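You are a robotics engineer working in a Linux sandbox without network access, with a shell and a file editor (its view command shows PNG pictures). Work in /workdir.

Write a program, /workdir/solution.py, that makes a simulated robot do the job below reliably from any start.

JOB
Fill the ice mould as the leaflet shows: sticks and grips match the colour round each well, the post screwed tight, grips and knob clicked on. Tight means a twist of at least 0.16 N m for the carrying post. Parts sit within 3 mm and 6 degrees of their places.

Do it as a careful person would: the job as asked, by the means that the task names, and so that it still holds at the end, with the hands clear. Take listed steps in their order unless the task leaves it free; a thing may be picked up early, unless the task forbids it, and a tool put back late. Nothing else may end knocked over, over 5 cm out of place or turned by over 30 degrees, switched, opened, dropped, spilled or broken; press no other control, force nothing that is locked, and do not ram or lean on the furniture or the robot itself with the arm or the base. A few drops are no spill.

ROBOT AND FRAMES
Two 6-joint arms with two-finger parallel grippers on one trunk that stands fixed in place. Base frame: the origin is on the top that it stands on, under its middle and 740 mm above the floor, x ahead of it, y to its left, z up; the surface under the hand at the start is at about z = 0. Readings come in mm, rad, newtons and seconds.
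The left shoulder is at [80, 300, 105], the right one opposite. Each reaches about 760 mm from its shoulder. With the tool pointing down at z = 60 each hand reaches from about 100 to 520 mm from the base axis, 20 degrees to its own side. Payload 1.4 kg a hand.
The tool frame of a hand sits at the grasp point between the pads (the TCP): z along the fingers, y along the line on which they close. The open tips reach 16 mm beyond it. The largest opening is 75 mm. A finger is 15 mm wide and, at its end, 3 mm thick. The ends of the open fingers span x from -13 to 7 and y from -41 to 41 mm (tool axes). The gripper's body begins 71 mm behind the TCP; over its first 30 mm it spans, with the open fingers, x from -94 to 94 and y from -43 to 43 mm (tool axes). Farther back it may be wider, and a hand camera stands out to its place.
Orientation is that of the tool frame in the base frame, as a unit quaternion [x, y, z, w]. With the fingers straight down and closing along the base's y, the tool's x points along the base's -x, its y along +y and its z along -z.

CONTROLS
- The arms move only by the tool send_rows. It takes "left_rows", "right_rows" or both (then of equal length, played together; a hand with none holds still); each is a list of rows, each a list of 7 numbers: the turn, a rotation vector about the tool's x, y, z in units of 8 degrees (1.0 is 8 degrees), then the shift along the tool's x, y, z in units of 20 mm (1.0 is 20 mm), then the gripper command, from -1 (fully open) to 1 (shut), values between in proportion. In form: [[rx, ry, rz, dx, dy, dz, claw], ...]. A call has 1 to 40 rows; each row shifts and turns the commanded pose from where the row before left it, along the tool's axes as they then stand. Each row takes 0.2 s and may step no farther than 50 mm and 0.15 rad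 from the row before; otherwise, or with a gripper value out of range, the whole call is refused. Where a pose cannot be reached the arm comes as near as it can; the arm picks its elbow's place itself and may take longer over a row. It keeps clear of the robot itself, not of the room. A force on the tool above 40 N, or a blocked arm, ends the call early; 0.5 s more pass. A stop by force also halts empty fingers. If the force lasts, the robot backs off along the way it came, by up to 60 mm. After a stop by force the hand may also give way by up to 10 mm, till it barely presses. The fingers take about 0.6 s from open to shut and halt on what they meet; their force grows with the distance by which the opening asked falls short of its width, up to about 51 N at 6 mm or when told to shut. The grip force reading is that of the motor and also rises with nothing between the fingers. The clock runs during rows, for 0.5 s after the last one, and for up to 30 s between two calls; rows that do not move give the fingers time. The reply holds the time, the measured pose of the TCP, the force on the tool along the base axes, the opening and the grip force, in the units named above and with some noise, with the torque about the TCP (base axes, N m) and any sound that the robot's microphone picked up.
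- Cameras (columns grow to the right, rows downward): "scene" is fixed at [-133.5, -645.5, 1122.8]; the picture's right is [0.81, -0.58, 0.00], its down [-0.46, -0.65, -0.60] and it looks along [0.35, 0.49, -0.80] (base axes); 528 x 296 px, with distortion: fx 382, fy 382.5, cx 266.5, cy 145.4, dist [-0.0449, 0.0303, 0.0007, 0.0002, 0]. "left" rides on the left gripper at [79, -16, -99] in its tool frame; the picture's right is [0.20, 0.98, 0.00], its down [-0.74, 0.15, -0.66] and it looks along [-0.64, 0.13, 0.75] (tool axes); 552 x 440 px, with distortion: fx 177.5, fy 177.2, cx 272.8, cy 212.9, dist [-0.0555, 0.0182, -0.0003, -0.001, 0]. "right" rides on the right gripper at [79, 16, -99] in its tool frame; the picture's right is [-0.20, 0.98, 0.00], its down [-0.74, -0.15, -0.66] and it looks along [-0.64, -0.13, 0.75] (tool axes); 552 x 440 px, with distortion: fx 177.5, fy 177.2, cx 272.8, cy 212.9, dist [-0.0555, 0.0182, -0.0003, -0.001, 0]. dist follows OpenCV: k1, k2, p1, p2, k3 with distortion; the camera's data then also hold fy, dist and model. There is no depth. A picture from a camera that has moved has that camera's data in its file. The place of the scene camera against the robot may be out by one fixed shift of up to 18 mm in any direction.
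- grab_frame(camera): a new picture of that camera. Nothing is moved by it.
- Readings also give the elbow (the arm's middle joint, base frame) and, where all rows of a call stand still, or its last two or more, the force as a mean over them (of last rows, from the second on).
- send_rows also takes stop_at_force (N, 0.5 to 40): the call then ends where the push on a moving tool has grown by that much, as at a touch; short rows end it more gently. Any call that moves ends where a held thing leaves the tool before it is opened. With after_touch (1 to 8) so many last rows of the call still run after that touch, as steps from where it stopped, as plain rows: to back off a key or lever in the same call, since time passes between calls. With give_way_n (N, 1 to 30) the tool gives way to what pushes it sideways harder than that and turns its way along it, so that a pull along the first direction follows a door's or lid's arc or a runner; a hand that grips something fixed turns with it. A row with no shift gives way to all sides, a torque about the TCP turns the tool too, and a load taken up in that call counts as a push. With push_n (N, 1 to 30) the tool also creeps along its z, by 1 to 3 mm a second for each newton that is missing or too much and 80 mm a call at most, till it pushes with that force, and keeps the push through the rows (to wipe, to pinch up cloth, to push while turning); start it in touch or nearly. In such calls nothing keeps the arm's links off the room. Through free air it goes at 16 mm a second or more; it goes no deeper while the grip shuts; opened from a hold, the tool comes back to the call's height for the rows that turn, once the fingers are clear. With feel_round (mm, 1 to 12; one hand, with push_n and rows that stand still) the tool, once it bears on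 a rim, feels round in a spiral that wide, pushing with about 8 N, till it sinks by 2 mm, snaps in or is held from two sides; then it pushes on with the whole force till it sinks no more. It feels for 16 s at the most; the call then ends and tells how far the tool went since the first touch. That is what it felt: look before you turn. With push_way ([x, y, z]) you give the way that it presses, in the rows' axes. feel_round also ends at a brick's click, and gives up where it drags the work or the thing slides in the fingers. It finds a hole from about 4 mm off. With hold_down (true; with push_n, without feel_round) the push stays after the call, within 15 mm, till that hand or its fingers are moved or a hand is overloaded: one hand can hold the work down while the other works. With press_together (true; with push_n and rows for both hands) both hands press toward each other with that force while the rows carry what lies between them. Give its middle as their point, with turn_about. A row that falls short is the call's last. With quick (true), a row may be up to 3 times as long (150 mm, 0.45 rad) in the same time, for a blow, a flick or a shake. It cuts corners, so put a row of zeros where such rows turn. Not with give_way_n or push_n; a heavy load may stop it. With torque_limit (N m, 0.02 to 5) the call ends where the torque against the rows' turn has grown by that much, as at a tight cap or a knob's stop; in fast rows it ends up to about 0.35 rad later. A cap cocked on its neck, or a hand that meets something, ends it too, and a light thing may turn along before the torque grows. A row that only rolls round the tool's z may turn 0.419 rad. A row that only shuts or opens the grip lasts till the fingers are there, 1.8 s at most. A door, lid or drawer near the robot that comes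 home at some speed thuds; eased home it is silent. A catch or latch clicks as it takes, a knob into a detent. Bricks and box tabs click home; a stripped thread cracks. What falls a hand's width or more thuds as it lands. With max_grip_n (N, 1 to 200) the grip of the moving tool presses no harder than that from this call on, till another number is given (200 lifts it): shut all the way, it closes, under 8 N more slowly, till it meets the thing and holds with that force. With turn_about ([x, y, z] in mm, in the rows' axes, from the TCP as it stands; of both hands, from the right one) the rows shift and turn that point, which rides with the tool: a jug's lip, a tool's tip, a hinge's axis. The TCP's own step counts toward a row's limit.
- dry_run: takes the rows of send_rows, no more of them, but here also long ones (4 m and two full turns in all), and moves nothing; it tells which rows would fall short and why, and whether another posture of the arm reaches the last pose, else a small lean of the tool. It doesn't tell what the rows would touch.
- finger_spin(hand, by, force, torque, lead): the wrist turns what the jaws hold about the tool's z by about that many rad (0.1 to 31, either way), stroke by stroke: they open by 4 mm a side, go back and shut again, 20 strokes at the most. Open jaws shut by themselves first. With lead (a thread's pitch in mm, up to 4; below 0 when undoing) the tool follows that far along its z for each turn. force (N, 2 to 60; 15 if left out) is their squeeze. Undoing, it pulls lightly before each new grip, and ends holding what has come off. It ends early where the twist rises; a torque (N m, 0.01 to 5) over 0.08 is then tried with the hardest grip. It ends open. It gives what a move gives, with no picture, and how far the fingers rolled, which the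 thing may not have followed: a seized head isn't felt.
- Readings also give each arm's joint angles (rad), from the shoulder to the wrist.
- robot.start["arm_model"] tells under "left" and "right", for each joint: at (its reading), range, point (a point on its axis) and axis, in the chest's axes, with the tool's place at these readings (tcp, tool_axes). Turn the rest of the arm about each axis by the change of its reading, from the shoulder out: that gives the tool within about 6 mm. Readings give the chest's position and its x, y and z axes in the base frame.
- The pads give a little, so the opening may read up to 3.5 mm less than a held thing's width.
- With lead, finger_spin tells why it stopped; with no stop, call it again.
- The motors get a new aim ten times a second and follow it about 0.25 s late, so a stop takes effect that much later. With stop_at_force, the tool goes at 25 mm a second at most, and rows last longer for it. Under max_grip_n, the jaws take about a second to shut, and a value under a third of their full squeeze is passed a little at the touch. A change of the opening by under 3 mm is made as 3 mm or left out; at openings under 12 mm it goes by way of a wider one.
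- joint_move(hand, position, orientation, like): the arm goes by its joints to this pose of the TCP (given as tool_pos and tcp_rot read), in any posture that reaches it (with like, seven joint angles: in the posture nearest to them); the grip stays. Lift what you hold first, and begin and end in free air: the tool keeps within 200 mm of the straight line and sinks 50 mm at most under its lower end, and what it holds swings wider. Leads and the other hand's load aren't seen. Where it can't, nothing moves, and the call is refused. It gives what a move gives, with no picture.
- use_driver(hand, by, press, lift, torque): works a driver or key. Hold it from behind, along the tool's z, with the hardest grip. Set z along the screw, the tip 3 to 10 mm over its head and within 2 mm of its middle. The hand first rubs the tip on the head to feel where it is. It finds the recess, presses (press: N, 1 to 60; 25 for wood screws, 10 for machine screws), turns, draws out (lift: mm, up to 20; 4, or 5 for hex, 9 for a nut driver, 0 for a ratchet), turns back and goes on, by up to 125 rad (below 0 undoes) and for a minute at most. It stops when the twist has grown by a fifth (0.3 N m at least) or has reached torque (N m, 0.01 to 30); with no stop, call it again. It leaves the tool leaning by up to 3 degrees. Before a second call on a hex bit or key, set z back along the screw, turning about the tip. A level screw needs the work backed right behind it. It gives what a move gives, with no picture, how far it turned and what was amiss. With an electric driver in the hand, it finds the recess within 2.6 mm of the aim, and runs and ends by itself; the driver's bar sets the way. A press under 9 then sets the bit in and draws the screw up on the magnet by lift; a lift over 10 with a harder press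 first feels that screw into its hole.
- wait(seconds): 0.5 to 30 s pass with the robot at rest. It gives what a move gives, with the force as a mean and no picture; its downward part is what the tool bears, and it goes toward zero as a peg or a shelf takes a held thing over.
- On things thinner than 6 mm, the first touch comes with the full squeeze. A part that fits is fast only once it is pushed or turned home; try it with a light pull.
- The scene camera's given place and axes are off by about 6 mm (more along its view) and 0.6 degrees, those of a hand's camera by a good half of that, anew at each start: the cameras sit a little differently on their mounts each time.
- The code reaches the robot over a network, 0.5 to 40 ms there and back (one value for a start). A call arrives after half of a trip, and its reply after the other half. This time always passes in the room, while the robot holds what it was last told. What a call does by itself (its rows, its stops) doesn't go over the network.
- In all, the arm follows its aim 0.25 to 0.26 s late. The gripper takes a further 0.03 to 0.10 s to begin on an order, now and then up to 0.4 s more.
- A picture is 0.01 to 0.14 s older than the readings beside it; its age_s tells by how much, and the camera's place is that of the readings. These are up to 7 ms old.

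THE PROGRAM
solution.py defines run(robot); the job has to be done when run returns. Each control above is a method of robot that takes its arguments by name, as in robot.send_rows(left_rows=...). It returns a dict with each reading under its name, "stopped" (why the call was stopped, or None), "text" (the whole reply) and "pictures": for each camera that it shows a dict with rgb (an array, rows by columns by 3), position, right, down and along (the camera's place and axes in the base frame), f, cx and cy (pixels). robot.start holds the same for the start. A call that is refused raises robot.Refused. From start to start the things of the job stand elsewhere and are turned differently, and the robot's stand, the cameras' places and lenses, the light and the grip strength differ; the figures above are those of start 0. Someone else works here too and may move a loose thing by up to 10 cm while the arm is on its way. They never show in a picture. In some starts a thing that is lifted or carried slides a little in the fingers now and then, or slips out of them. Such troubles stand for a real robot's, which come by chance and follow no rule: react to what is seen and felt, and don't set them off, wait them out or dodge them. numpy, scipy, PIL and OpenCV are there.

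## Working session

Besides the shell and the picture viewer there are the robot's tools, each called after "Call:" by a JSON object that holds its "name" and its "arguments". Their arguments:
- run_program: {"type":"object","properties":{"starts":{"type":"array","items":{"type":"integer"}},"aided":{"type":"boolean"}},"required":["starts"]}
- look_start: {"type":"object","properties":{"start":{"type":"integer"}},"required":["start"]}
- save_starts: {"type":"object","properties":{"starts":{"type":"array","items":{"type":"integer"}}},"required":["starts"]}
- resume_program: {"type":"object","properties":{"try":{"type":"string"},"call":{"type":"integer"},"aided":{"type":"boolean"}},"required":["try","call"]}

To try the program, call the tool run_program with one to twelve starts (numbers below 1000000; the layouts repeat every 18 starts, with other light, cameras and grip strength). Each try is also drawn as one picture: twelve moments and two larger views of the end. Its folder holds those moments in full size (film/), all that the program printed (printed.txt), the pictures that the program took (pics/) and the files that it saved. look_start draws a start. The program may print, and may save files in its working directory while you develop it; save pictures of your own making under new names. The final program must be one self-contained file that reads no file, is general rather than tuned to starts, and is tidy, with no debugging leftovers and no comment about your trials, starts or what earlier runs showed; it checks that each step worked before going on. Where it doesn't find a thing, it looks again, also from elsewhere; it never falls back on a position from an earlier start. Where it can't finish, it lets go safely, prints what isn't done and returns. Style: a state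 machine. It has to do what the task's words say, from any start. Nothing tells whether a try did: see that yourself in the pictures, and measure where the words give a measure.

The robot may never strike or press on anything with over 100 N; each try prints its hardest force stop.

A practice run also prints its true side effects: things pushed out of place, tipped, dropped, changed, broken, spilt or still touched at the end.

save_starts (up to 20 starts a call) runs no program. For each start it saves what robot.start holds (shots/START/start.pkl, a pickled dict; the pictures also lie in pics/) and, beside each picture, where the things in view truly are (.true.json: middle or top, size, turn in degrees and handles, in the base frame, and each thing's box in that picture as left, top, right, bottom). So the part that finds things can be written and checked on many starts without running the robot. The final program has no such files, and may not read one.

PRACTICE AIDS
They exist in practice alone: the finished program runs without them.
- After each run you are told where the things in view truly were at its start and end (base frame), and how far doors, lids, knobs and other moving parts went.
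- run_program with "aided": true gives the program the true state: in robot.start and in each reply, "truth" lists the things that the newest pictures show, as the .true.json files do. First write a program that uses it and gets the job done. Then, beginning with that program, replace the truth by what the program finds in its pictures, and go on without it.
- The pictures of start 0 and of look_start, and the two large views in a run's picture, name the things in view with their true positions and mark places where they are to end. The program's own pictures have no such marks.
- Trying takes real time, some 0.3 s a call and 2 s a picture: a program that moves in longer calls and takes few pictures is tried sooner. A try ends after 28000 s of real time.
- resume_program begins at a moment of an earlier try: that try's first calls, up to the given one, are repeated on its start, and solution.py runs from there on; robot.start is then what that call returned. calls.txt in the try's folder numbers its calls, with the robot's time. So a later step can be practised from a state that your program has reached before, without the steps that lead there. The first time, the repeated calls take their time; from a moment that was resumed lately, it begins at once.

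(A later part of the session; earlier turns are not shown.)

```bash
cd /workdir && wc -l src/*.py && cat mk.sh && cat src/a_geom.py && cat src/e_arm.py
```

```text
  147 src/a_geom.py
  171 src/b_vision.py
  273 src/c_parts.py
   70 src/d_hand.py
  251 src/e_arm.py
  186 src/f_plan.py
  175 src/g_table.py
  438 src/t_task.py
  118 src/z_dev.py
 1829 total
#!/bin/bash
# mk.sh final | dev ['python appended, e.g. _CFG["stop"]=...']
cd /workdir
cat src/[a-s]_*.py > lib.py
case "$1" in
 final) cat lib.py src/t_task.py > solution.py;;
 dev) cat lib.py src/t_task.py src/z_dev.py > solution.py; echo "$2" >> solution.py;;
 *) cat lib.py "$@" src/z_dev.py > solution.py;;
esac
cat lib.py src/t_task.py src/z_dev.py > whole.py
python3 -m py_compile solution.py
"""Fills the ice mould in the leaflet's order: post, tubes, sticks, grips, knob."""
import re
from collections import Counter, namedtuple
from enum import Enum, auto
from functools import lru_cache

import cv2
import numpy as np
from scipy.optimize import least_squares
from scipy.sparse.csgraph import dijkstra
from scipy.spatial.transform import Rotation

# ---------------------------------------------------------------- geometry (mm, rad)

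UP = np.array([0.0, 0.0, 1.0])
FINGERS_DOWN = np.diag([-1.0, 1.0, -1.0])
SIDE = {"left": 1, "right": -1}
OTHER = {"left": "right", "right": "left"}

UPPER_ARM, FOREARM, FOREARM_RISE, WRIST_DROP = 264.0, np.hypot(245, 60), np.arctan2(60, 245), 74.0
WRIST_TO_TCP = np.array([44.0, 0.0, 166.3])
JOINT_MIN = np.array([-2.583, -1.536, 0.33, -1.536, 0.035, -2.059])
JOINT_MAX = np.array([3.019, 2.059, 3.054, 1.536, 3.107, 2.059])


def rot_x(a):
    c, s = np.cos(a), np.sin(a)
    return np.array([[1, 0, 0], [0, c, -s], [0, s, c]])


def rot_y(a):
    c, s = np.cos(a), np.sin(a)
    return np.array([[c, 0, s], [0, 1, 0], [-s, 0, c]])


def rot_z(a):
    c, s = np.cos(a), np.sin(a)
    return np.array([[c, -s, 0], [s, c, 0], [0, 0, 1]])


def rot(vector):
    return cv2.Rodrigues(np.asarray(vector, float))[0]


def rotvec(matrix):
    return Rotation.from_matrix(matrix).as_rotvec()


def norm(v):
    return np.linalg.norm(v, axis=-1)


def unit(v):
    return v / (norm(v)[..., None] + 1e-12)


def wrap(angle, period=2 * np.pi):
    return (angle + period / 2) % period - period / 2


def level(angle):
    """Horizontal unit vector(s) with this heading."""
    return np.stack([np.cos(angle), np.sin(angle), np.zeros_like(angle)], -1)


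def attitude(heading, lean):
    """Tool orientation: jaws level, fingers leaning from straight down toward the heading."""
    return rot_z(heading) @ rot_y(-lean) @ FINGERS_DOWN


class Pose:
    def __init__(self, p, R):
        self.p, self.R = np.array(p, float), R

    def __matmul__(self, other):
        return Pose(self.p + self.R @ other.p, self.R @ other.R)

    def __call__(self, points):
        return np.asarray(points, float) @ self.R.T + self.p

    def inverse(self):
        return Pose(-self.R.T @ self.p, self.R.T)

    def shifted(self, by):
        return Pose(self.p + by, self.R)

    def turned(self, vector, about):
        R = rot(vector)
        return Pose(about + R @ (self.p - about), R @ self.R)

    def toward(self, other, share):
        return Pose(self.p + share * (other.p - self.p), rot(share * rotvec(other.R @ self.R.T)) @ self.R)


def chain(side, q):
    """The tool's pose, and a point on and the direction of each joint's axis."""
    s = SIDE[side]
    base = np.array([60.0, 300.0 * s, 105.0])
    R0 = rot_z(-s * q[0])
    shoulder = base + 20 * R0[:, 0]
    R = R0 @ rot_y(q[1])
    elbow = shoulder + UPPER_ARM * R[:, 2]
    R = R @ rot_y(q[2] - np.pi / 2)
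    pitch = elbow + R @ [245.0, 0.0, 60.0]
    R3 = R @ rot_y(q[3] - np.pi / 2)
    wrist = pitch - WRIST_DROP * R3[:, 2]
    R4 = R3 @ rot_x(s * (q[4] - np.pi / 2))
    R = R4 @ rot_z(s * q[5]) @ FINGERS_DOWN
    points = np.array([base, shoulder, elbow, pitch, wrist, wrist])
    axes = np.array([-s * UP, R0[:, 1], R0[:, 1], R0[:, 1], s * R3[:, 0], s * R4[:, 2]])
    return Pose(wrist + R @ WRIST_TO_TCP, R), points, axes


def forward(side, q):
    return chain(side, q)[0]


def jacobian(side, q, point):
    _, points, axes = chain(side, q)
    return np.vstack([np.cross(axes, point - points).T, axes.T])


def inverse(side, pose):
    """Joint angles (elbow up) for a tool pose, or None beyond the arm's length."""
    s = SIDE[side]
    wrist = pose.p - pose.R @ WRIST_TO_TCP - [60.0, 300.0 * s, 105.0]
    swing = np.arctan2(wrist[1], wrist[0])
    M = rot_z(-swing) @ pose.R @ FINGERS_DOWN
    pitch = np.arctan2(M[0, 2], M[2, 2])
    x = np.hypot(wrist[0], wrist[1]) - 20 + WRIST_DROP * np.sin(pitch)
    z = wrist[2] + WRIST_DROP * np.cos(pitch)
    span = np.hypot(x, z)
    if not 30 < span < UPPER_ARM + FOREARM:
        return None
    upper = np.arctan2(z, x) + np.arccos((UPPER_ARM ** 2 + span ** 2 - FOREARM ** 2) / (2 * UPPER_ARM * span))
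    fore = FOREARM_RISE - np.arctan2(z - UPPER_ARM * np.sin(upper), x - UPPER_ARM * np.cos(upper))
    return np.array([-s * swing, np.pi / 2 - upper, fore + upper, pitch - fore + np.pi / 2,
                     np.pi / 2 - s * np.arcsin(M[1, 2]), s * np.arctan2(M[1, 0], M[1, 1])])


def joint_room(q):
    return -1.0 if q is None else min((q - JOINT_MIN).min(), (JOINT_MAX - q).min())


class Trouble(Exception):
    """A step can't go on as planned."""

# ---------------------------------------------------------------- arms

BACKLASH = np.array([0.0034, 0.0012, 0.0005, 0.0006, 0.0028, 0.0014])  # a link trails its motor by this much
RUN_UP = 0.018                                                         # shorter steps stick and slip
STIFFNESS = np.array([80.0, 80, 80, 10, 10, 10]) * 1000                # N mm for each rad
FULL_GRIP = 200


def lag(side, q, ways):
    """How far each joint trails its command when it runs one way (1, -1) or none: its friction grows with its load."""
    tool, points, axes = chain(side, q)
    outward = np.cross(axes[1], UP)
    reach, overhang = (tool.p - points[1]) @ outward, (tool([-44, 0, -110]) - points[3]) @ outward
    friction = np.array([7.8, 2.5 + 0.0625 * reach, 19.7, 19.7 + 0.066 * abs(overhang), 17.9, 15.7])
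    return (ways * friction + [0.6, 1.3 - 0.016 * reach, -2.4, 2 - 0.074 * overhang, 0, 0.9]) / 1000


def as_row(step):
    return [*(np.degrees(rotvec(step.R)) / 8).tolist(), *(step.p / 20).tolist()]


class Arm:
    """One arm. Poses are true ones: the motors' readings corrected by a calibration."""

    def __init__(self, robot, side):
        self.robot, self.side, self.foot = robot, side, np.array([60.0, 300.0 * SIDE[side], 0.0])
        self.offsets, self.backlash, self.play = np.zeros(6), BACKLASH.copy(), np.zeros(6)
        self.base = Pose(np.zeros(3), np.eye(3))
        self.trim = np.zeros((3, 6))   # added to the lag, for each way that a joint may run
        self.opening, self.load, self.astray, self.sounds = FULL_GAP, None, False, ""
        self.read(robot.start)
        self.command = forward(side, self.q)
        self.first_view = self.view = View(robot.start["pictures"][side])
        self.mount = self.given_mount = self.command.inverse() @ self.view.pose

    def read(self, reply):
        side = self.side
        q = np.delete(np.array(reply[side + "_joint angles"], float), 2)
        tool = forward(side, q).p
        slopes = jacobian(side, q, tool)[:3]
        self.q = q + slopes.T @ np.linalg.solve(slopes @ slopes.T + 200 ** 2 * np.eye(3), reply[side + "_tool_pos"] - tool)
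        self.gap = reply[side + "_finger_gap"]
        self.force, self.torque = np.array(reply[side + "_contact_force"]), np.array(reply[side + "_torque"])
        self.sounds += str(reply.get("heard") or "")

    def at(self):
        """Where the links are, in terms of motor angles without backlash."""
        return self.q - self.backlash * self.play

    def pose(self, q=None):
        return self.base @ forward(self.side, (self.at() if q is None else q) + self.offsets)

    def joints(self, pose):
        q = inverse(self.side, self.base.inverse() @ pose)
        return None if q is None else q - self.offsets

    def bearing(self, point):
        return np.arctan2(point[1] - self.foot[1], point[0] - self.foot[0])

    def shape(self):
        """Points all over the hand and its load, in the tool's frame."""
        hand = hand_points(self.side, max(self.gap, self.opening))
        return np.vstack([hand, self.load.surface()]) if self.load else hand

    def look(self):
        view = self.view = View(self.robot.grab_frame(camera=self.side)["pictures"][self.side])
        view.q, view.play, view.gap = self.q, self.play, self.gap
        view.pose = self.pose() @ self.mount
        view.free *= hand_mask(view, self.mount)
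        return view

    def send(self, commands):
        """Plays joint commands, one a row."""
        rows, pose, q = [], self.command, inverse(self.side, self.command)
        for goal in commands:
            goal = np.clip(goal, JOINT_MIN - [0, 0, 0.06, 0, 0, 0], JOINT_MAX - 0.003)
            whole = pose.inverse() @ forward(self.side, goal)
            pieces = int(max(norm(whole.p) / 46, norm(rotvec(whole.R)) / 0.14)) + 1
            for piece in range(1, pieces + 1):
                after = forward(self.side, q + (goal - q) * piece / pieces)
                rows.append(as_row(pose.inverse() @ after))
                pose = after
            q = goal
        self.astray = True
        for first in range(0, len(rows), 40):
            self.play_rows(rows[first:first + 40])
        self.command, self.astray = pose, False

    def play_rows(self, rows, **options):
        claw = float(1 - 2 * self.opening / FULL_GAP)
        reply = self.robot.send_rows(**{self.side + "_rows": [[*row, claw] for row in rows]}, **options)
        self.read(reply)
        if reply["stopped"] or "short by" in reply["text"]:
            self.astray = True
            raise Trouble("the %s arm was held up: %s" % (self.side, reply["stopped"] or "out of reach"))

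    def allows(self, pose):
        """Whether the robot lets the hand come down to a pose, as it keeps a wide berth of its own body."""
        hand = pose(hand_points(self.side, FULL_GAP))
        foot = min((self.foot, self.foot * [1, -1, 1]), key=lambda foot: norm(foot - pose.p))
        if norm((hand - foot)[:, :2]).min() > 95:
            return True
        outward, rows, before = unit((pose.p - foot) * [1, 1, 0]), [], self.command
        for shift in (70 * outward + 80 * UP, 45 * UP - 8 * outward, -4 * UP - 8 * outward):
            after = forward(self.side, self.joints(pose)).shifted(shift)
            rows.append([*as_row(before.inverse() @ after), -0.3])
            before = after
        return not re.search(r"fall short: row [\d, ]*[23]", self.robot.dry_run(**{self.side + "_rows": rows})["text"])

    def ways(self, path):
        """Which way each joint has to be urged at each point of a path."""
        path = np.vstack([self.at(), path])
        ways = np.zeros((len(path) - 1, 6), int)
        for j in range(6):
            at, way = path[0, j], 0
            for k in range(1, len(path)):
                ahead = path[k:, j] - at
                far = np.flatnonzero(abs(ahead) > 0.0015)
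                if len(far) and ahead[0] * ahead[far[0]] >= 0:
                    way = int(np.sign(ahead[far[0]]))
                if way * ahead[0] > 0:
                    at = path[k, j]
                ways[k - 1, j] = way
        return ways

    def lead(self, q, force):
        """How far the joints' commands have to run ahead for the tool to push upward with a force."""
        return force * jacobian(self.side, q, forward(self.side, q).p)[2] / STIFFNESS

    def follow(self, path, free=True, push=0.0):
        """Moves through joint positions, one a row, leading each joint by its friction and backlash.

        A move through free air also trims the lead for the next ones. With push, it ends by bearing down so hard."""
        path, start = np.array(path), self.q
        ways = self.ways(path)
        motors = path + self.backlash * np.where(ways == 0, self.play, ways)
        lift = WEIGHTS.get(self.load.kind, 0.0) if self.load else 0.0
        commands = [q + lag(self.side, q, way) + self.trim[way, range(6)] + self.lead(q, lift) for q, way in zip(motors, ways)]
        self.send([*commands, *(commands[-1] + self.lead(motors[-1], -force) for force in np.arange(push, -0.1, -4)[::-1])])
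        if free and abs(motors[-1] - self.q).max() > 0.08:
            self.astray = True
            raise Trouble("the %s arm didn't get to its place" % self.side)
        trail, play = np.vstack([start, motors]), self.play.copy()
        for j, way in enumerate(ways[-1]):
            other = np.flatnonzero(ways[:, j] == -way) if way else []
            turn = other[-1] + 1 if len(other) else 0
            run = self.q[j] - trail[turn, j]
            play[j] = np.clip((-way if turn else play[j]) + run / self.backlash[j], -1, 1)
            if free and min(way * run, way * (motors[-1, j] - trail[turn, j])) > 0.012:
                self.trim[way, j] = np.clip(self.trim[way, j] + 0.4 * (motors[-1, j] - self.q[j]), -0.01, 0.01)
        self.play = play

    def line(self, start, end, step=8.0):
        """Joint positions along a straight line between two poses."""
        count = int(max(norm(end.p - start.p), 280 * norm(rotvec(end.R @ start.R.T))) / step) + 1
        path = [self.joints(start.toward(end, share)) for share in np.arange(1, count + 1) / count]
        if min(map(joint_room, path)) < -0.01:
            raise Trouble("a pose is out of the %s arm's reach" % self.side)
        return path

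    def paced(self, corners, speed=36.0, finish=3.0):
        """A joint position for each row along a joint path, easing off at both ends."""
        corners = np.vstack([self.at(), corners])
        tips = np.array([forward(self.side, q).p for q in corners])
        lengths = np.maximum(norm(np.diff(tips, axis=0)), 280 * abs(np.diff(corners, axis=0)).max(1)) + 1e-3
        marks = np.r_[0, np.cumsum(lengths)]
        left, size, stops = marks[-1], finish, []
        while left > 0.3 * size or not stops:
            stops.append(left)
            left -= size
            size = min(speed, size * 1.8, max(0.6 * left, min(speed, 12.0)))
        return np.stack([np.interp(stops[::-1], marks, corners[:, j]) for j in range(6)], 1)

    def move(self, *poses, speed=36.0, finish=3.0, free=True, push=0.0):
        poses = [self.pose(), *poses]
        self.follow(self.paced([q for a, b in zip(poses, poses[1:]) for q in self.line(a, b)], speed, finish), free, push)

    def rise(self, height):
        """Goes straight up by this much, or as far as the arm can."""
        pose, path = self.pose(), []
        for lift in np.linspace(0, height, int(height / 6) + 2)[1:]:
            q = self.joints(pose.shifted(lift * UP))
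            if joint_room(q) < min(0.03, joint_room(self.at())):
                break
            path.append(q)
        if path:
            self.follow(self.paced(path, finish=10.0), free=False)

    def run_up(self, pose, point):
        """Joint positions a little above a pose, from which every joint has a fair step to make."""
        goal = self.joints(pose)
        steps = np.maximum(abs(self.line(pose, pose.shifted(8 * UP))[-1] - goal), RUN_UP)
        steps = steps * (2 * np.array(list(np.ndindex(*[2] * 6))) - 1)
        astray = sum(norm(steps @ jacobian(self.side, goal, p)[:3].T - 8 * UP) for p in (pose.p, pose(point)))
        return goal + steps[astray.argmin()]

    def arrive(self, pose, point):
        """Comes down to a pose so that a point of the tool is right over its place."""
        goal, above = self.line(pose, pose)[-1], self.run_up(pose, point)
        self.follow([*self.paced([*self.line(self.pose(), self.pose(above))[:-1], above], finish=12.0), above, goal])

    def press(self, q, forces):
        """Pushes straight down from joint positions with these forces, one a row."""
        leads = [self.lead(q, -force) for force in forces]
        self.send([q + lead + lag(self.side, q, np.tanh(lead / 0.01)) for lead in [*leads, leads[-1]]])

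    def jaws(self, opening, force=FULL_GRIP):
        self.opening = opening
        self.play_rows([[0.0] * 6], max_grip_n=force)

    def holds(self):
        return self.load is not None and abs(self.gap - self.load.gripped_width()) < 6

    def resync(self):
        """The robot's commanded pose drifts, and is unknown after a stop; a move by the joints sets it anew."""
        here = forward(self.side, self.q)
        try:
            self.read(self.robot.joint_move(hand=self.side, position=here.p.tolist(), like=np.insert(self.q, 2, 0).tolist(),
                                            orientation=Rotation.from_matrix(here.R).as_quat().tolist()))
            self.command, self.astray, self.trim = here, False, np.zeros((3, 6))
        except self.robot.Refused:
            if self.astray:
                raise

    def calibrate(self, sightings, fingers):
        """Fits joint offsets, backlash, the base's tilt and the camera's mount to pictures of the block.

        sightings holds (view, the camera's pose in the block's frame). Gives the block and the worst misfit."""
        mount_error, information = fingers
        mount_root = np.linalg.cholesky(np.linalg.inv(np.linalg.inv(information) + np.diag([0.3] * 3 + [1e-6] * 3))).T
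        first = Block.at(self.pose(sightings[0][0].q) @ self.mount @ sightings[0][1].inverse())
        guess = np.r_[np.zeros(6), BACKLASH, 0, -0.008, 0, mount_error, first.centre[:2], first.turn]
        spread = np.r_[1e-4, [0.05] * 5, [0.0008] * 6, 0.01, 0.01, 4]

        def unpack(x):
            self.offsets, self.backlash = x[:6], np.maximum(x[6:12], 3e-4)
            self.base = Pose([0, 0, x[14]], np.eye(3)).turned([x[12], x[13], 0], self.foot)
            self.mount = remount(self.given_mount, x[15:21])
            return Block(*x[21:])

        def misfit(x):
            frame, errors = unpack(x).frame(), [(x - guess)[:15] / spread, mount_root @ (x - guess)[15:21]]
            for view, camera in sightings:
                seen = self.pose(view.q - x[6:12] * view.play) @ self.mount @ camera.inverse()
                errors += [(seen.p - frame.p) / 0.35, rotvec(seen.R @ frame.R.T) / 0.0013]
            return np.concatenate(errors)

        fit = least_squares(misfit, guess, x_scale=np.r_[spread, [1] * 3, [0.004] * 3, 5, 5, 0.02], loss="soft_l1", f_scale=2.5)
        return unpack(fit.x), 0.35 * norm(fit.fun[21:].reshape(-1, 6)[:, :3]).max()
```

```bash
cd /workdir && sed -n 1,520p src/t_task.py
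```

```text
# ---------------------------------------------------------------- the job

SIGHTINGS = 8             # pictures of the block that calibrate an arm
CLUTCH_GRIP = 12          # N: slips on the post before its thread can come to harm
TIGHT_TWIST = 0.25        # N m beyond the joints' friction; 0.16 are asked for
CLICK_FORCES = (20, 27, 33, 39)
NUDGES = [np.zeros(3), np.zeros(3), *(1.5 * level(np.arange(4) * np.pi / 2))]
MOST_TROUBLES = 25


class State(Enum):
    START = auto()
    CHOOSE = auto()
    CALIBRATE = auto()
    LINK = auto()
    LOCATE = auto()
    SURVEY = auto()
    PICK = auto()
    CARRY = auto()
    ALIGN = auto()
    LOWER = auto()
    CLICK = auto()
    RELEASE = auto()
    CHECK = auto()
    SET_DOWN = auto()
    SCREW = auto()
    RECOVER = auto()
    FINISH = auto()


class Job:
    """The state machine: each state is a method that gives the next state."""

    def __init__(self, robot):
        self.robot, self.table, self.random = robot, Table(), np.random.default_rng(0)
        self.arms = {side: Arm(robot, side) for side in SIDE}
        self.arm, self.blocks, self.linked, self.tight = self.arms["left"], {}, False, False
        self.move, self.heading, self.frame, self.attempts, self.regrip = NO_MOVE, 0.0, None, 0, False
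        self.block_lost, self.lost_at, self.searches = False, None, 0
        self.troubles, self.unclicked = 0, []

    def run(self, state=State.START):
        while state:
            try:
                state = getattr(self, state.name.lower())()
            except (Trouble, self.robot.Refused) as trouble:
                print("%s: %s" % (state.name, trouble))
                self.troubles += 1
                state = State.RECOVER if self.troubles < MOST_TROUBLES else State.FINISH

    # ---- helpers

    def travel(self, goal):
        """Moves the working arm round all obstacles to a pose or to joint positions."""
        arm = self.arm
        arm.resync()
        goal = arm.line(goal, goal)[-1] if isinstance(goal, Pose) else goal
        arm.follow(arm.paced(route(arm, goal, self.table.obstacles(arm))))

    def use(self, side):
        """Parks the working arm if the other one is to work."""
        if side != self.arm.side:
            self.travel(PARKED[self.arm.side])
            self.arm = self.arms[side]
        return self.arm

    def look_round(self, foci, spread, earlier):
        self.travel(viewpoint(self.arm, foci, spread, earlier, self.table.obstacles(self.arm), self.random))
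        return self.arm.look()

    def sight_load(self, view, settle=False):
        arm = self.arm
        if not arm.holds():
            raise Trouble("the %s has left the fingers" % arm.load)
        arm.load = fit_load(view, arm.pose(), arm.load, self.table.solids(), settle)

    def sight(self):
        """Finds the held part and the block in a new picture."""
        arm, table = self.arm, self.table
        view, solids = arm.look(), table.solids()
        if arm.load:
            self.sight_load(view)
            solids.append(arm.load.moved(arm.pose()))
        self.frame = fit_rings(view, table.block, solids, 3.0, 0.008)
        if self.frame is None:
            self.block_lost = True
            raise Trouble("the block isn't where it was")
        table.block = Block.at(self.frame)
        return view

    def aim(self, height):
        """The tool pose that holds the load at this height over its site."""
        foot = self.frame(in_block(self.move.site, height) + NUDGES[self.attempts % len(NUDGES)])
        return upright(self.arm.load, foot, self.heading)

    def load_offset(self):
        """Where the load's foot is against its site, at the height of the block's top."""
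        return self.frame.inverse()(self.arm.pose()(self.arm.load.foot)) - in_block(self.move.site, 0)

    def try_again(self, why):
        """Lifts the load for another attempt; after several it is put down and taken anew."""
        load, self.attempts = self.arm.load, self.attempts + 1
        self.arm.rise(HANDLING[load.kind].entry + 14 - self.load_offset()[2])
        if self.attempts % len(NUDGES) == 0:
            self.regrip = load.kind != "post"
            raise Trouble("the %s %s" % (load, why))
        return State.ALIGN

    def swing(self, load, foot, heading, free=True):
        """Turns the hand about the upright through a point, to a heading."""
        headings = np.linspace(self.heading, heading, int(abs(heading - self.heading) / 0.13) + 2)[1:]
        path = [self.arm.joints(upright(load, foot, heading)) for heading in headings]
        if min(map(joint_room, path)) < 0:
            raise Trouble("the %s arm can't turn so far" % self.arm.side)
        self.arm.follow(path, free)
        self.heading = heading

    # ---- states

    def start(self):
        for side, arm in self.arms.items():
            arm.move(Pose(arm.pose().p + 40 * UP, attitude(0.0, 0.25)), Pose([340, 310 * SIDE[side], 200], attitude(0.0, 0.43)),
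                     *([PARKED[side]] if arm is not self.arm else []), free=False)
        return State.CHOOSE

    def choose(self):
        table = self.table
        if self.block_lost:
            return State.LOCATE
        if self.arm.load:
            return State.SET_DOWN if self.regrip else State.CARRY
        for side in SIDE:
            if side not in self.blocks:
                self.use(side)
                return State.CALIBRATE
            if len(self.blocks) == 2 and not self.linked:
                return State.LINK
            if any(TRAY_SIDE[kind] == side for kind, _ in table.missing()) and (self.linked or self.searches < 2):
                return State.SURVEY
        if POST in table.filled and not self.tight:
            return State.SCREW
        if not table.next_sites():
            return State.FINISH
        self.move, self.attempts, self.regrip = next_move(table, self.arms, (0.38, 0.24, 0.52)[self.troubles % 3]), 0, False
        self.use(self.move.side)
        return State.PICK

    def calibrate(self):
        """Looks at the block from many poses, which shows how the arm and its camera truly stand."""
        arm, table, s = self.arm, self.table, SIDE[self.arm.side]
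        self.travel(Pose([290, 150 * s - 50, 190], attitude(-0.8 * s, 0.35)))
        views, sightings, tour = [arm.first_view], [], []
        for _ in range(3 * SIGHTINGS):
            view = arm.look()
            views.append(view)
            frame = fit_rings(view, table.block, [], 10, 0.04, (10, 7, 4, 2.5, 2)) if sightings else None
            if frame is None:
                frame, sightings, tour = table.find_block(view), [], []
            if frame is None:
                self.travel(viewpoint(arm, [[330, -30, 0]], 150, views[1:], table.obstacles(arm), self.random))
                continue
            table.votes += ring_colours(view, frame, [])
            sightings.append((view, frame.inverse() @ view.pose))
            fingers = fit_fingers(views, arm.given_mount)
            table.block, misfit = arm.calibrate(sightings, fingers)
            while misfit > 1.5 and len(sightings) > 2:   # the block has been moved since the first of them
                del sightings[0]
                table.block, misfit = arm.calibrate(sightings, fingers)
            if len(sightings) == SIGHTINGS:
                self.blocks[arm.side] = table.block
                return State.CHOOSE
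            tour = tour or calibration_poses(arm, table.block, [view.q for view, _ in sightings], SIGHTINGS - len(sightings),
                                             table.obstacles(arm), self.random)
            self.travel(tour.pop(0))
        raise Trouble("the block can't be found")

    def link(self):
        """Shifts the right arm's frame onto the left one's, so that both see the block in one place."""
        left, right = self.blocks["left"], self.blocks["right"]
        if norm(left.centre - right.centre) > 30:
            self.use("left")
            self.locate()
            left = self.table.block
        self.arms["right"].base = left.frame() @ right.frame().inverse() @ self.arms["right"].base
        self.table.block, self.linked = left, True
        return State.CHOOSE

    def locate(self):
        """Finds the block after it has been moved."""
        table, views = self.table, []
        for count in range(5):
            views.append(self.look_round([table.block.centre], 70 + 20 * count, views))
            frame = table.find_block(views[-1])
            if frame is not None:
                table.block, self.block_lost = Block.at(frame), False
                return State.CHOOSE
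        raise Trouble("the block can't be found")

    def survey(self):
        """Looks for the missing parts: where one was lost, else on their tray's side and then on the other side."""
        table, views = self.table, []
        side = min(TRAY_SIDE[kind] for kind, _ in table.missing())
        kinds = [kind for kind in TRAY_SIDE if TRAY_SIDE[kind] == side]
        if self.lost_at is not None:
            side, foci, spread = self.arm.side, [self.lost_at], 80
        else:
            side = OTHER[side] if self.linked and self.searches % 3 == 2 else side
            foci, spread = [table.block.centre + [-10, 260 * SIDE[side], 0]], 120
        self.lost_at, self.searches = None, self.searches + 1
        self.use(side)
        for count in range(5):
            views.append(self.look_round(foci, spread, views))
            table.review(views[-1], table.loose)
            if count:
                table.search(views, kinds)
                if not any(kind in kinds for kind, _ in table.missing()):
                    self.searches = 0
                    return State.CHOOSE
                found = [part.foot for part in table.loose if part.kind in kinds]
                foci, spread = (found, 60) if found and count < 3 and spread != 80 else (foci, 1.3 * spread)
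        raise Trouble("not found: " + ", ".join(str(Part(kind, colour, UP)) for kind, colour in table.missing() if kind in kinds))

    def pick(self):
        arm, table, part, grasp = self.arm, self.table, self.move.part, self.move.grasp
        arm.opening = HANDLING[part.kind].opening
        self.travel(grasp.shifted(HOVER * UP))
        view = arm.look()
        fit = table.seek(view, part)
        gone = table.review(view, [other for other in table.loose if 0 < norm(other.foot - part.foot) < 150])
        if fit.agreed < 0.45:
            table.loose.remove(part)
            gone.append(part)
        if gone:
            self.lost_at = gone[-1].foot
            raise Trouble("the %s isn't where it was" % gone[-1])
        if norm(fit.part.foot - part.foot) > 9:
            part.foot = fit.part.foot
            raise Trouble("the %s stands a little aside" % part)
        for _ in range(3):
            grasp, part.foot = grasp.shifted(fit.part.foot - part.foot), fit.part.foot
            arm.move(grasp.shifted(18 * UP), grasp)
            fit = table.refit(arm.look(), part, 2.0, (5, 3, 2))
            if norm((arm.pose()(PAD) - grasp(PAD) - (fit.part.foot - part.foot)) * [0.8, 0.8, 1]) < 3.2:
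                break
        table.take(part)
        arm.jaws(0)
        arm.load = fit.part.moved(arm.pose().inverse())
        arm.load.foot[1] -= (arm.load.foot + HANDLING[part.kind].grasp * arm.load.axis)[1]   # the jaws centre it
        if not arm.holds():
            raise Trouble("the fingers missed the %s" % part)
        arm.rise(HOVER)
        self.sight_load(arm.look(), settle=True)
        return State.CARRY

    def carry(self):
        arm, table, site = self.arm, self.table, self.move.site
        _, self.heading = placing_stance(table, arm, arm.load, site, self.move.spot)
        if site is None or self.heading is None:
            return State.SET_DOWN
        self.travel(upright(arm.load, table.block.frame()(in_block(site, HANDLING[site.kind].entry + 20)), self.heading))
        return State.ALIGN

    def align(self):
        """Brings the load's foot just over its site, by eye."""
        arm = self.arm
        for count in range(6):
            before = arm.load
            self.sight()
            if norm(arm.load.foot - before.foot) > 4:   # it has slid, so the hand may need another heading
                return State.CARRY
            goal = self.aim(HANDLING[arm.load.kind].entry + 6)
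            if count and norm((arm.pose()(arm.load.foot) - goal(arm.load.foot))[:2]) < 1.1 + 0.2 * count:
                return State.LOWER
            arm.arrive(goal, arm.load.foot)
        raise Trouble("the %s can't be brought over its place" % arm.load)

    def lower(self):
        arm, kind = self.arm, self.arm.load.kind
        handling, arm.sounds = HANDLING[kind], ""
        if kind == "stick":   # a long way down: first only a little, lest it be pressed hard on the rim
            arm.move(self.aim(handling.inside - 8), speed=10, finish=6, free=False)
            if self.load_offset()[2] > handling.inside:
                return self.try_again("doesn't go in")
        arm.move(self.aim(handling.release), speed=10, finish=5, free=False, push=8.0 * (kind in CLICKING))
        if kind == "post":   # a turn lets it slide down the stud
            foot = self.frame(in_block(POST, -2))
            turned = max(self.heading + np.array([-0.9, 0.9, -0.5, 0.5]), key=lambda heading: min(
                0.1, joint_room(arm.joints(upright(arm.load, foot + 45 * UP, heading))),
                joint_room(arm.joints(upright(arm.load, foot, heading)))))
            self.swing(arm.load, foot, turned, free=False)
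        if kind not in ("tube", "stick"):
            self.sight()
        offset = self.load_offset()
        if offset[2] > handling.inside or norm(offset[:2]) > 8:
            return self.try_again("doesn't go on")
        return State.CLICK if kind in CLICKING else State.RELEASE

    def click(self):
        """Pushes the load home, harder and harder till it is heard to snap."""
        arm, q, pushed = self.arm, self.arm.at(), 8
        for force in CLICK_FORCES:
            arm.press(q, np.linspace(pushed, force, int((force - pushed) / 6) + 2)[1:])
            pushed, clicked = force, "snap" in arm.sounds or "click" in arm.sounds
            if clicked or norm(arm.force) > 31:
                break
        arm.press(q, [pushed / 2, 0])
        if not clicked and self.attempts < 4:
            return self.try_again("doesn't click")
        if not clicked:
            self.unclicked.append(self.move.site)
        return State.RELEASE

    def release(self):
        arm, opening = self.arm, HANDLING[self.move.site.kind].opening
        arm.load = None
        self.table.filled.append(self.move.site)
        arm.jaws(opening)
        if arm.gap < opening - 5:   # the fingers are caught in what is underneath and would take it along
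            arm.jaws(0)
            arm.rise(12)
            arm.jaws(opening)
        arm.rise(HOVER + 5)
        return State.CHECK

    def check(self):
        """Makes sure that the part has stayed in its place."""
        table, site = self.table, self.move.site
        view, part = self.sight(), table.seated(site)
        part = part.moved(self.frame)
        others = [other for other in table.solids() if norm((other.foot - part.foot)[:2]) > 5]
        fit = Fit(view, part, standing(1.5, 3.0), others, HIDDEN.get(site.kind, -1))
        if fit.shown > 0.3 and fit.agreed < 0.2:
            table.filled.remove(site)
            self.lost_at = fit.part.foot
            raise Trouble("the %s isn't in its place" % part)
        return State.CHOOSE

    def set_down(self):
        """Stands the load on a free spot of a tray, to be taken again."""
        arm, table, load = self.arm, self.table, self.arm.load
        spots = [self.move.spot] if self.move.site is None else table.free_spots() or [self.move.part.foot]
        (_, heading), spot = max(((placing_stance(table, arm, load, None, spot), spot) for spot in spots),
                                 key=lambda choice: choice[0][0])
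        if heading is None:
            raise Trouble("there is no place to put the %s down" % load)
        pose = upright(load, spot, heading)
        self.travel(pose.shifted(30 * UP))
        self.sight_load(arm.look())
        pose = upright(arm.load, spot, heading)
        arm.move(pose.shifted(14 * UP), pose.shifted(-4 * UP), speed=12, free=False)
        table.loose.append(Part(load.kind, load.colour, [*arm.pose()(arm.load.foot)[:2], spot[2]]))
        arm.load = None
        arm.jaws(HANDLING[load.kind].opening)
        arm.rise(HOVER + 5)
        return State.CHOOSE

    def screw(self):
        """Runs the post down stroke by stroke with a grip that slips when it is home, then tightens it."""
        table, opening = self.table, HANDLING["post"].opening
        post = Part("post", None, table.block.centre + 2 * UP)
        sweeps = {side: widest_sweep(arm, post, table.obstacles(arm, site=POST)) for side, arm in self.arms.items()}
        side = max(sweeps, key=lambda side: sweeps[side][0] * (1.15 if side == self.arm.side else 1))
        sweep, load, headings = sweeps[side]
        if not sweep:
            raise Trouble("no arm can turn the post")
        arm, middle = self.use(side), np.mean(headings)
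        arm.opening, self.heading = opening, middle
        self.travel(upright(load, post.foot + (HOVER + 5) * UP, middle))
        self.sight()
        foot = self.frame(2 * UP)
        arm.move(upright(load, foot + 30 * UP, middle), upright(load, foot, middle))
        self.swing(load, foot, middle - 0.2)
        friction, turned = arm.torque[2], 0.0
        while not self.tight:
            if turned > 50:
                raise Trouble("the post doesn't get tight")
            arm.resync()
            self.swing(load, foot, headings[0])
            arm.jaws(0, CLUTCH_GRIP)
            if abs(arm.gap - post.gripped_width()) > 6:
                raise Trouble("the fingers missed the post")
            self.swing(load, foot - 4 * UP, headings[-1], free=False)
            turned, home = turned + sweep, arm.torque[2] - friction > 0.1
            arm.jaws(opening)
            if home or turned > 32:
                self.tight = self.tighten(load, foot, middle)
        self.swing(load, foot, middle)
        arm.rise(HOVER + 5)
        return State.CHOOSE

    def tighten(self, load, foot, middle):
        """Turns the post on in small steps with the full grip; tells whether the twist has come up."""
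        arm = self.arm
        self.swing(load, foot, middle + 0.35)
        self.swing(load, foot, middle + 0.2)
        friction, twist = arm.torque[2], 0.0
        arm.jaws(0)
        while twist < TIGHT_TWIST and self.heading > middle - 0.25:
            self.swing(load, foot - 5 * UP, self.heading - 0.03, free=False)
            twist = arm.torque[2] - friction
        arm.jaws(HANDLING["post"].opening)
        return twist >= TIGHT_TWIST

    def recover(self):
        """Gets the hand free and up after any trouble."""
        arm = self.arm
        if arm.load and not arm.holds():
            self.lost_at, arm.load = arm.pose().p, None
        if not arm.load and arm.opening == 0 and arm.gap > 5:
            arm.jaws(min(arm.gap + 16, FULL_GAP))
        if arm.astray:
            arm.command = forward(arm.side, arm.q)
        arm.rise(45)
        if not arm.load and arm.opening == 0:
            arm.jaws(40)
        return State.CHOOSE

    def finish(self):
        """Lets go of everything, takes the hands away, and tells what isn't done."""
        for step in (self.let_go, lambda: self.travel(PARKED[self.arm.side])):
            try:
                step()
            except (Trouble, self.robot.Refused) as trouble:
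                print("FINISH: %s" % trouble)
        undone = ["the %s isn't on" % self.table.seated(site) for site in SITES if site not in self.table.filled]
        undone += ["the %s wasn't heard to click" % self.table.seated(site) for site in self.unclicked]
        undone += [] if self.tight else ["the post isn't tight"]
        print("Not done: " + "; ".join(undone) if undone else "The mould is filled.")

    def let_go(self):
        if self.arm.astray or self.arm.opening == 0:
            self.recover()
        if self.arm.load:
            self.set_down()


def run(robot):
    Job(robot).run()
```

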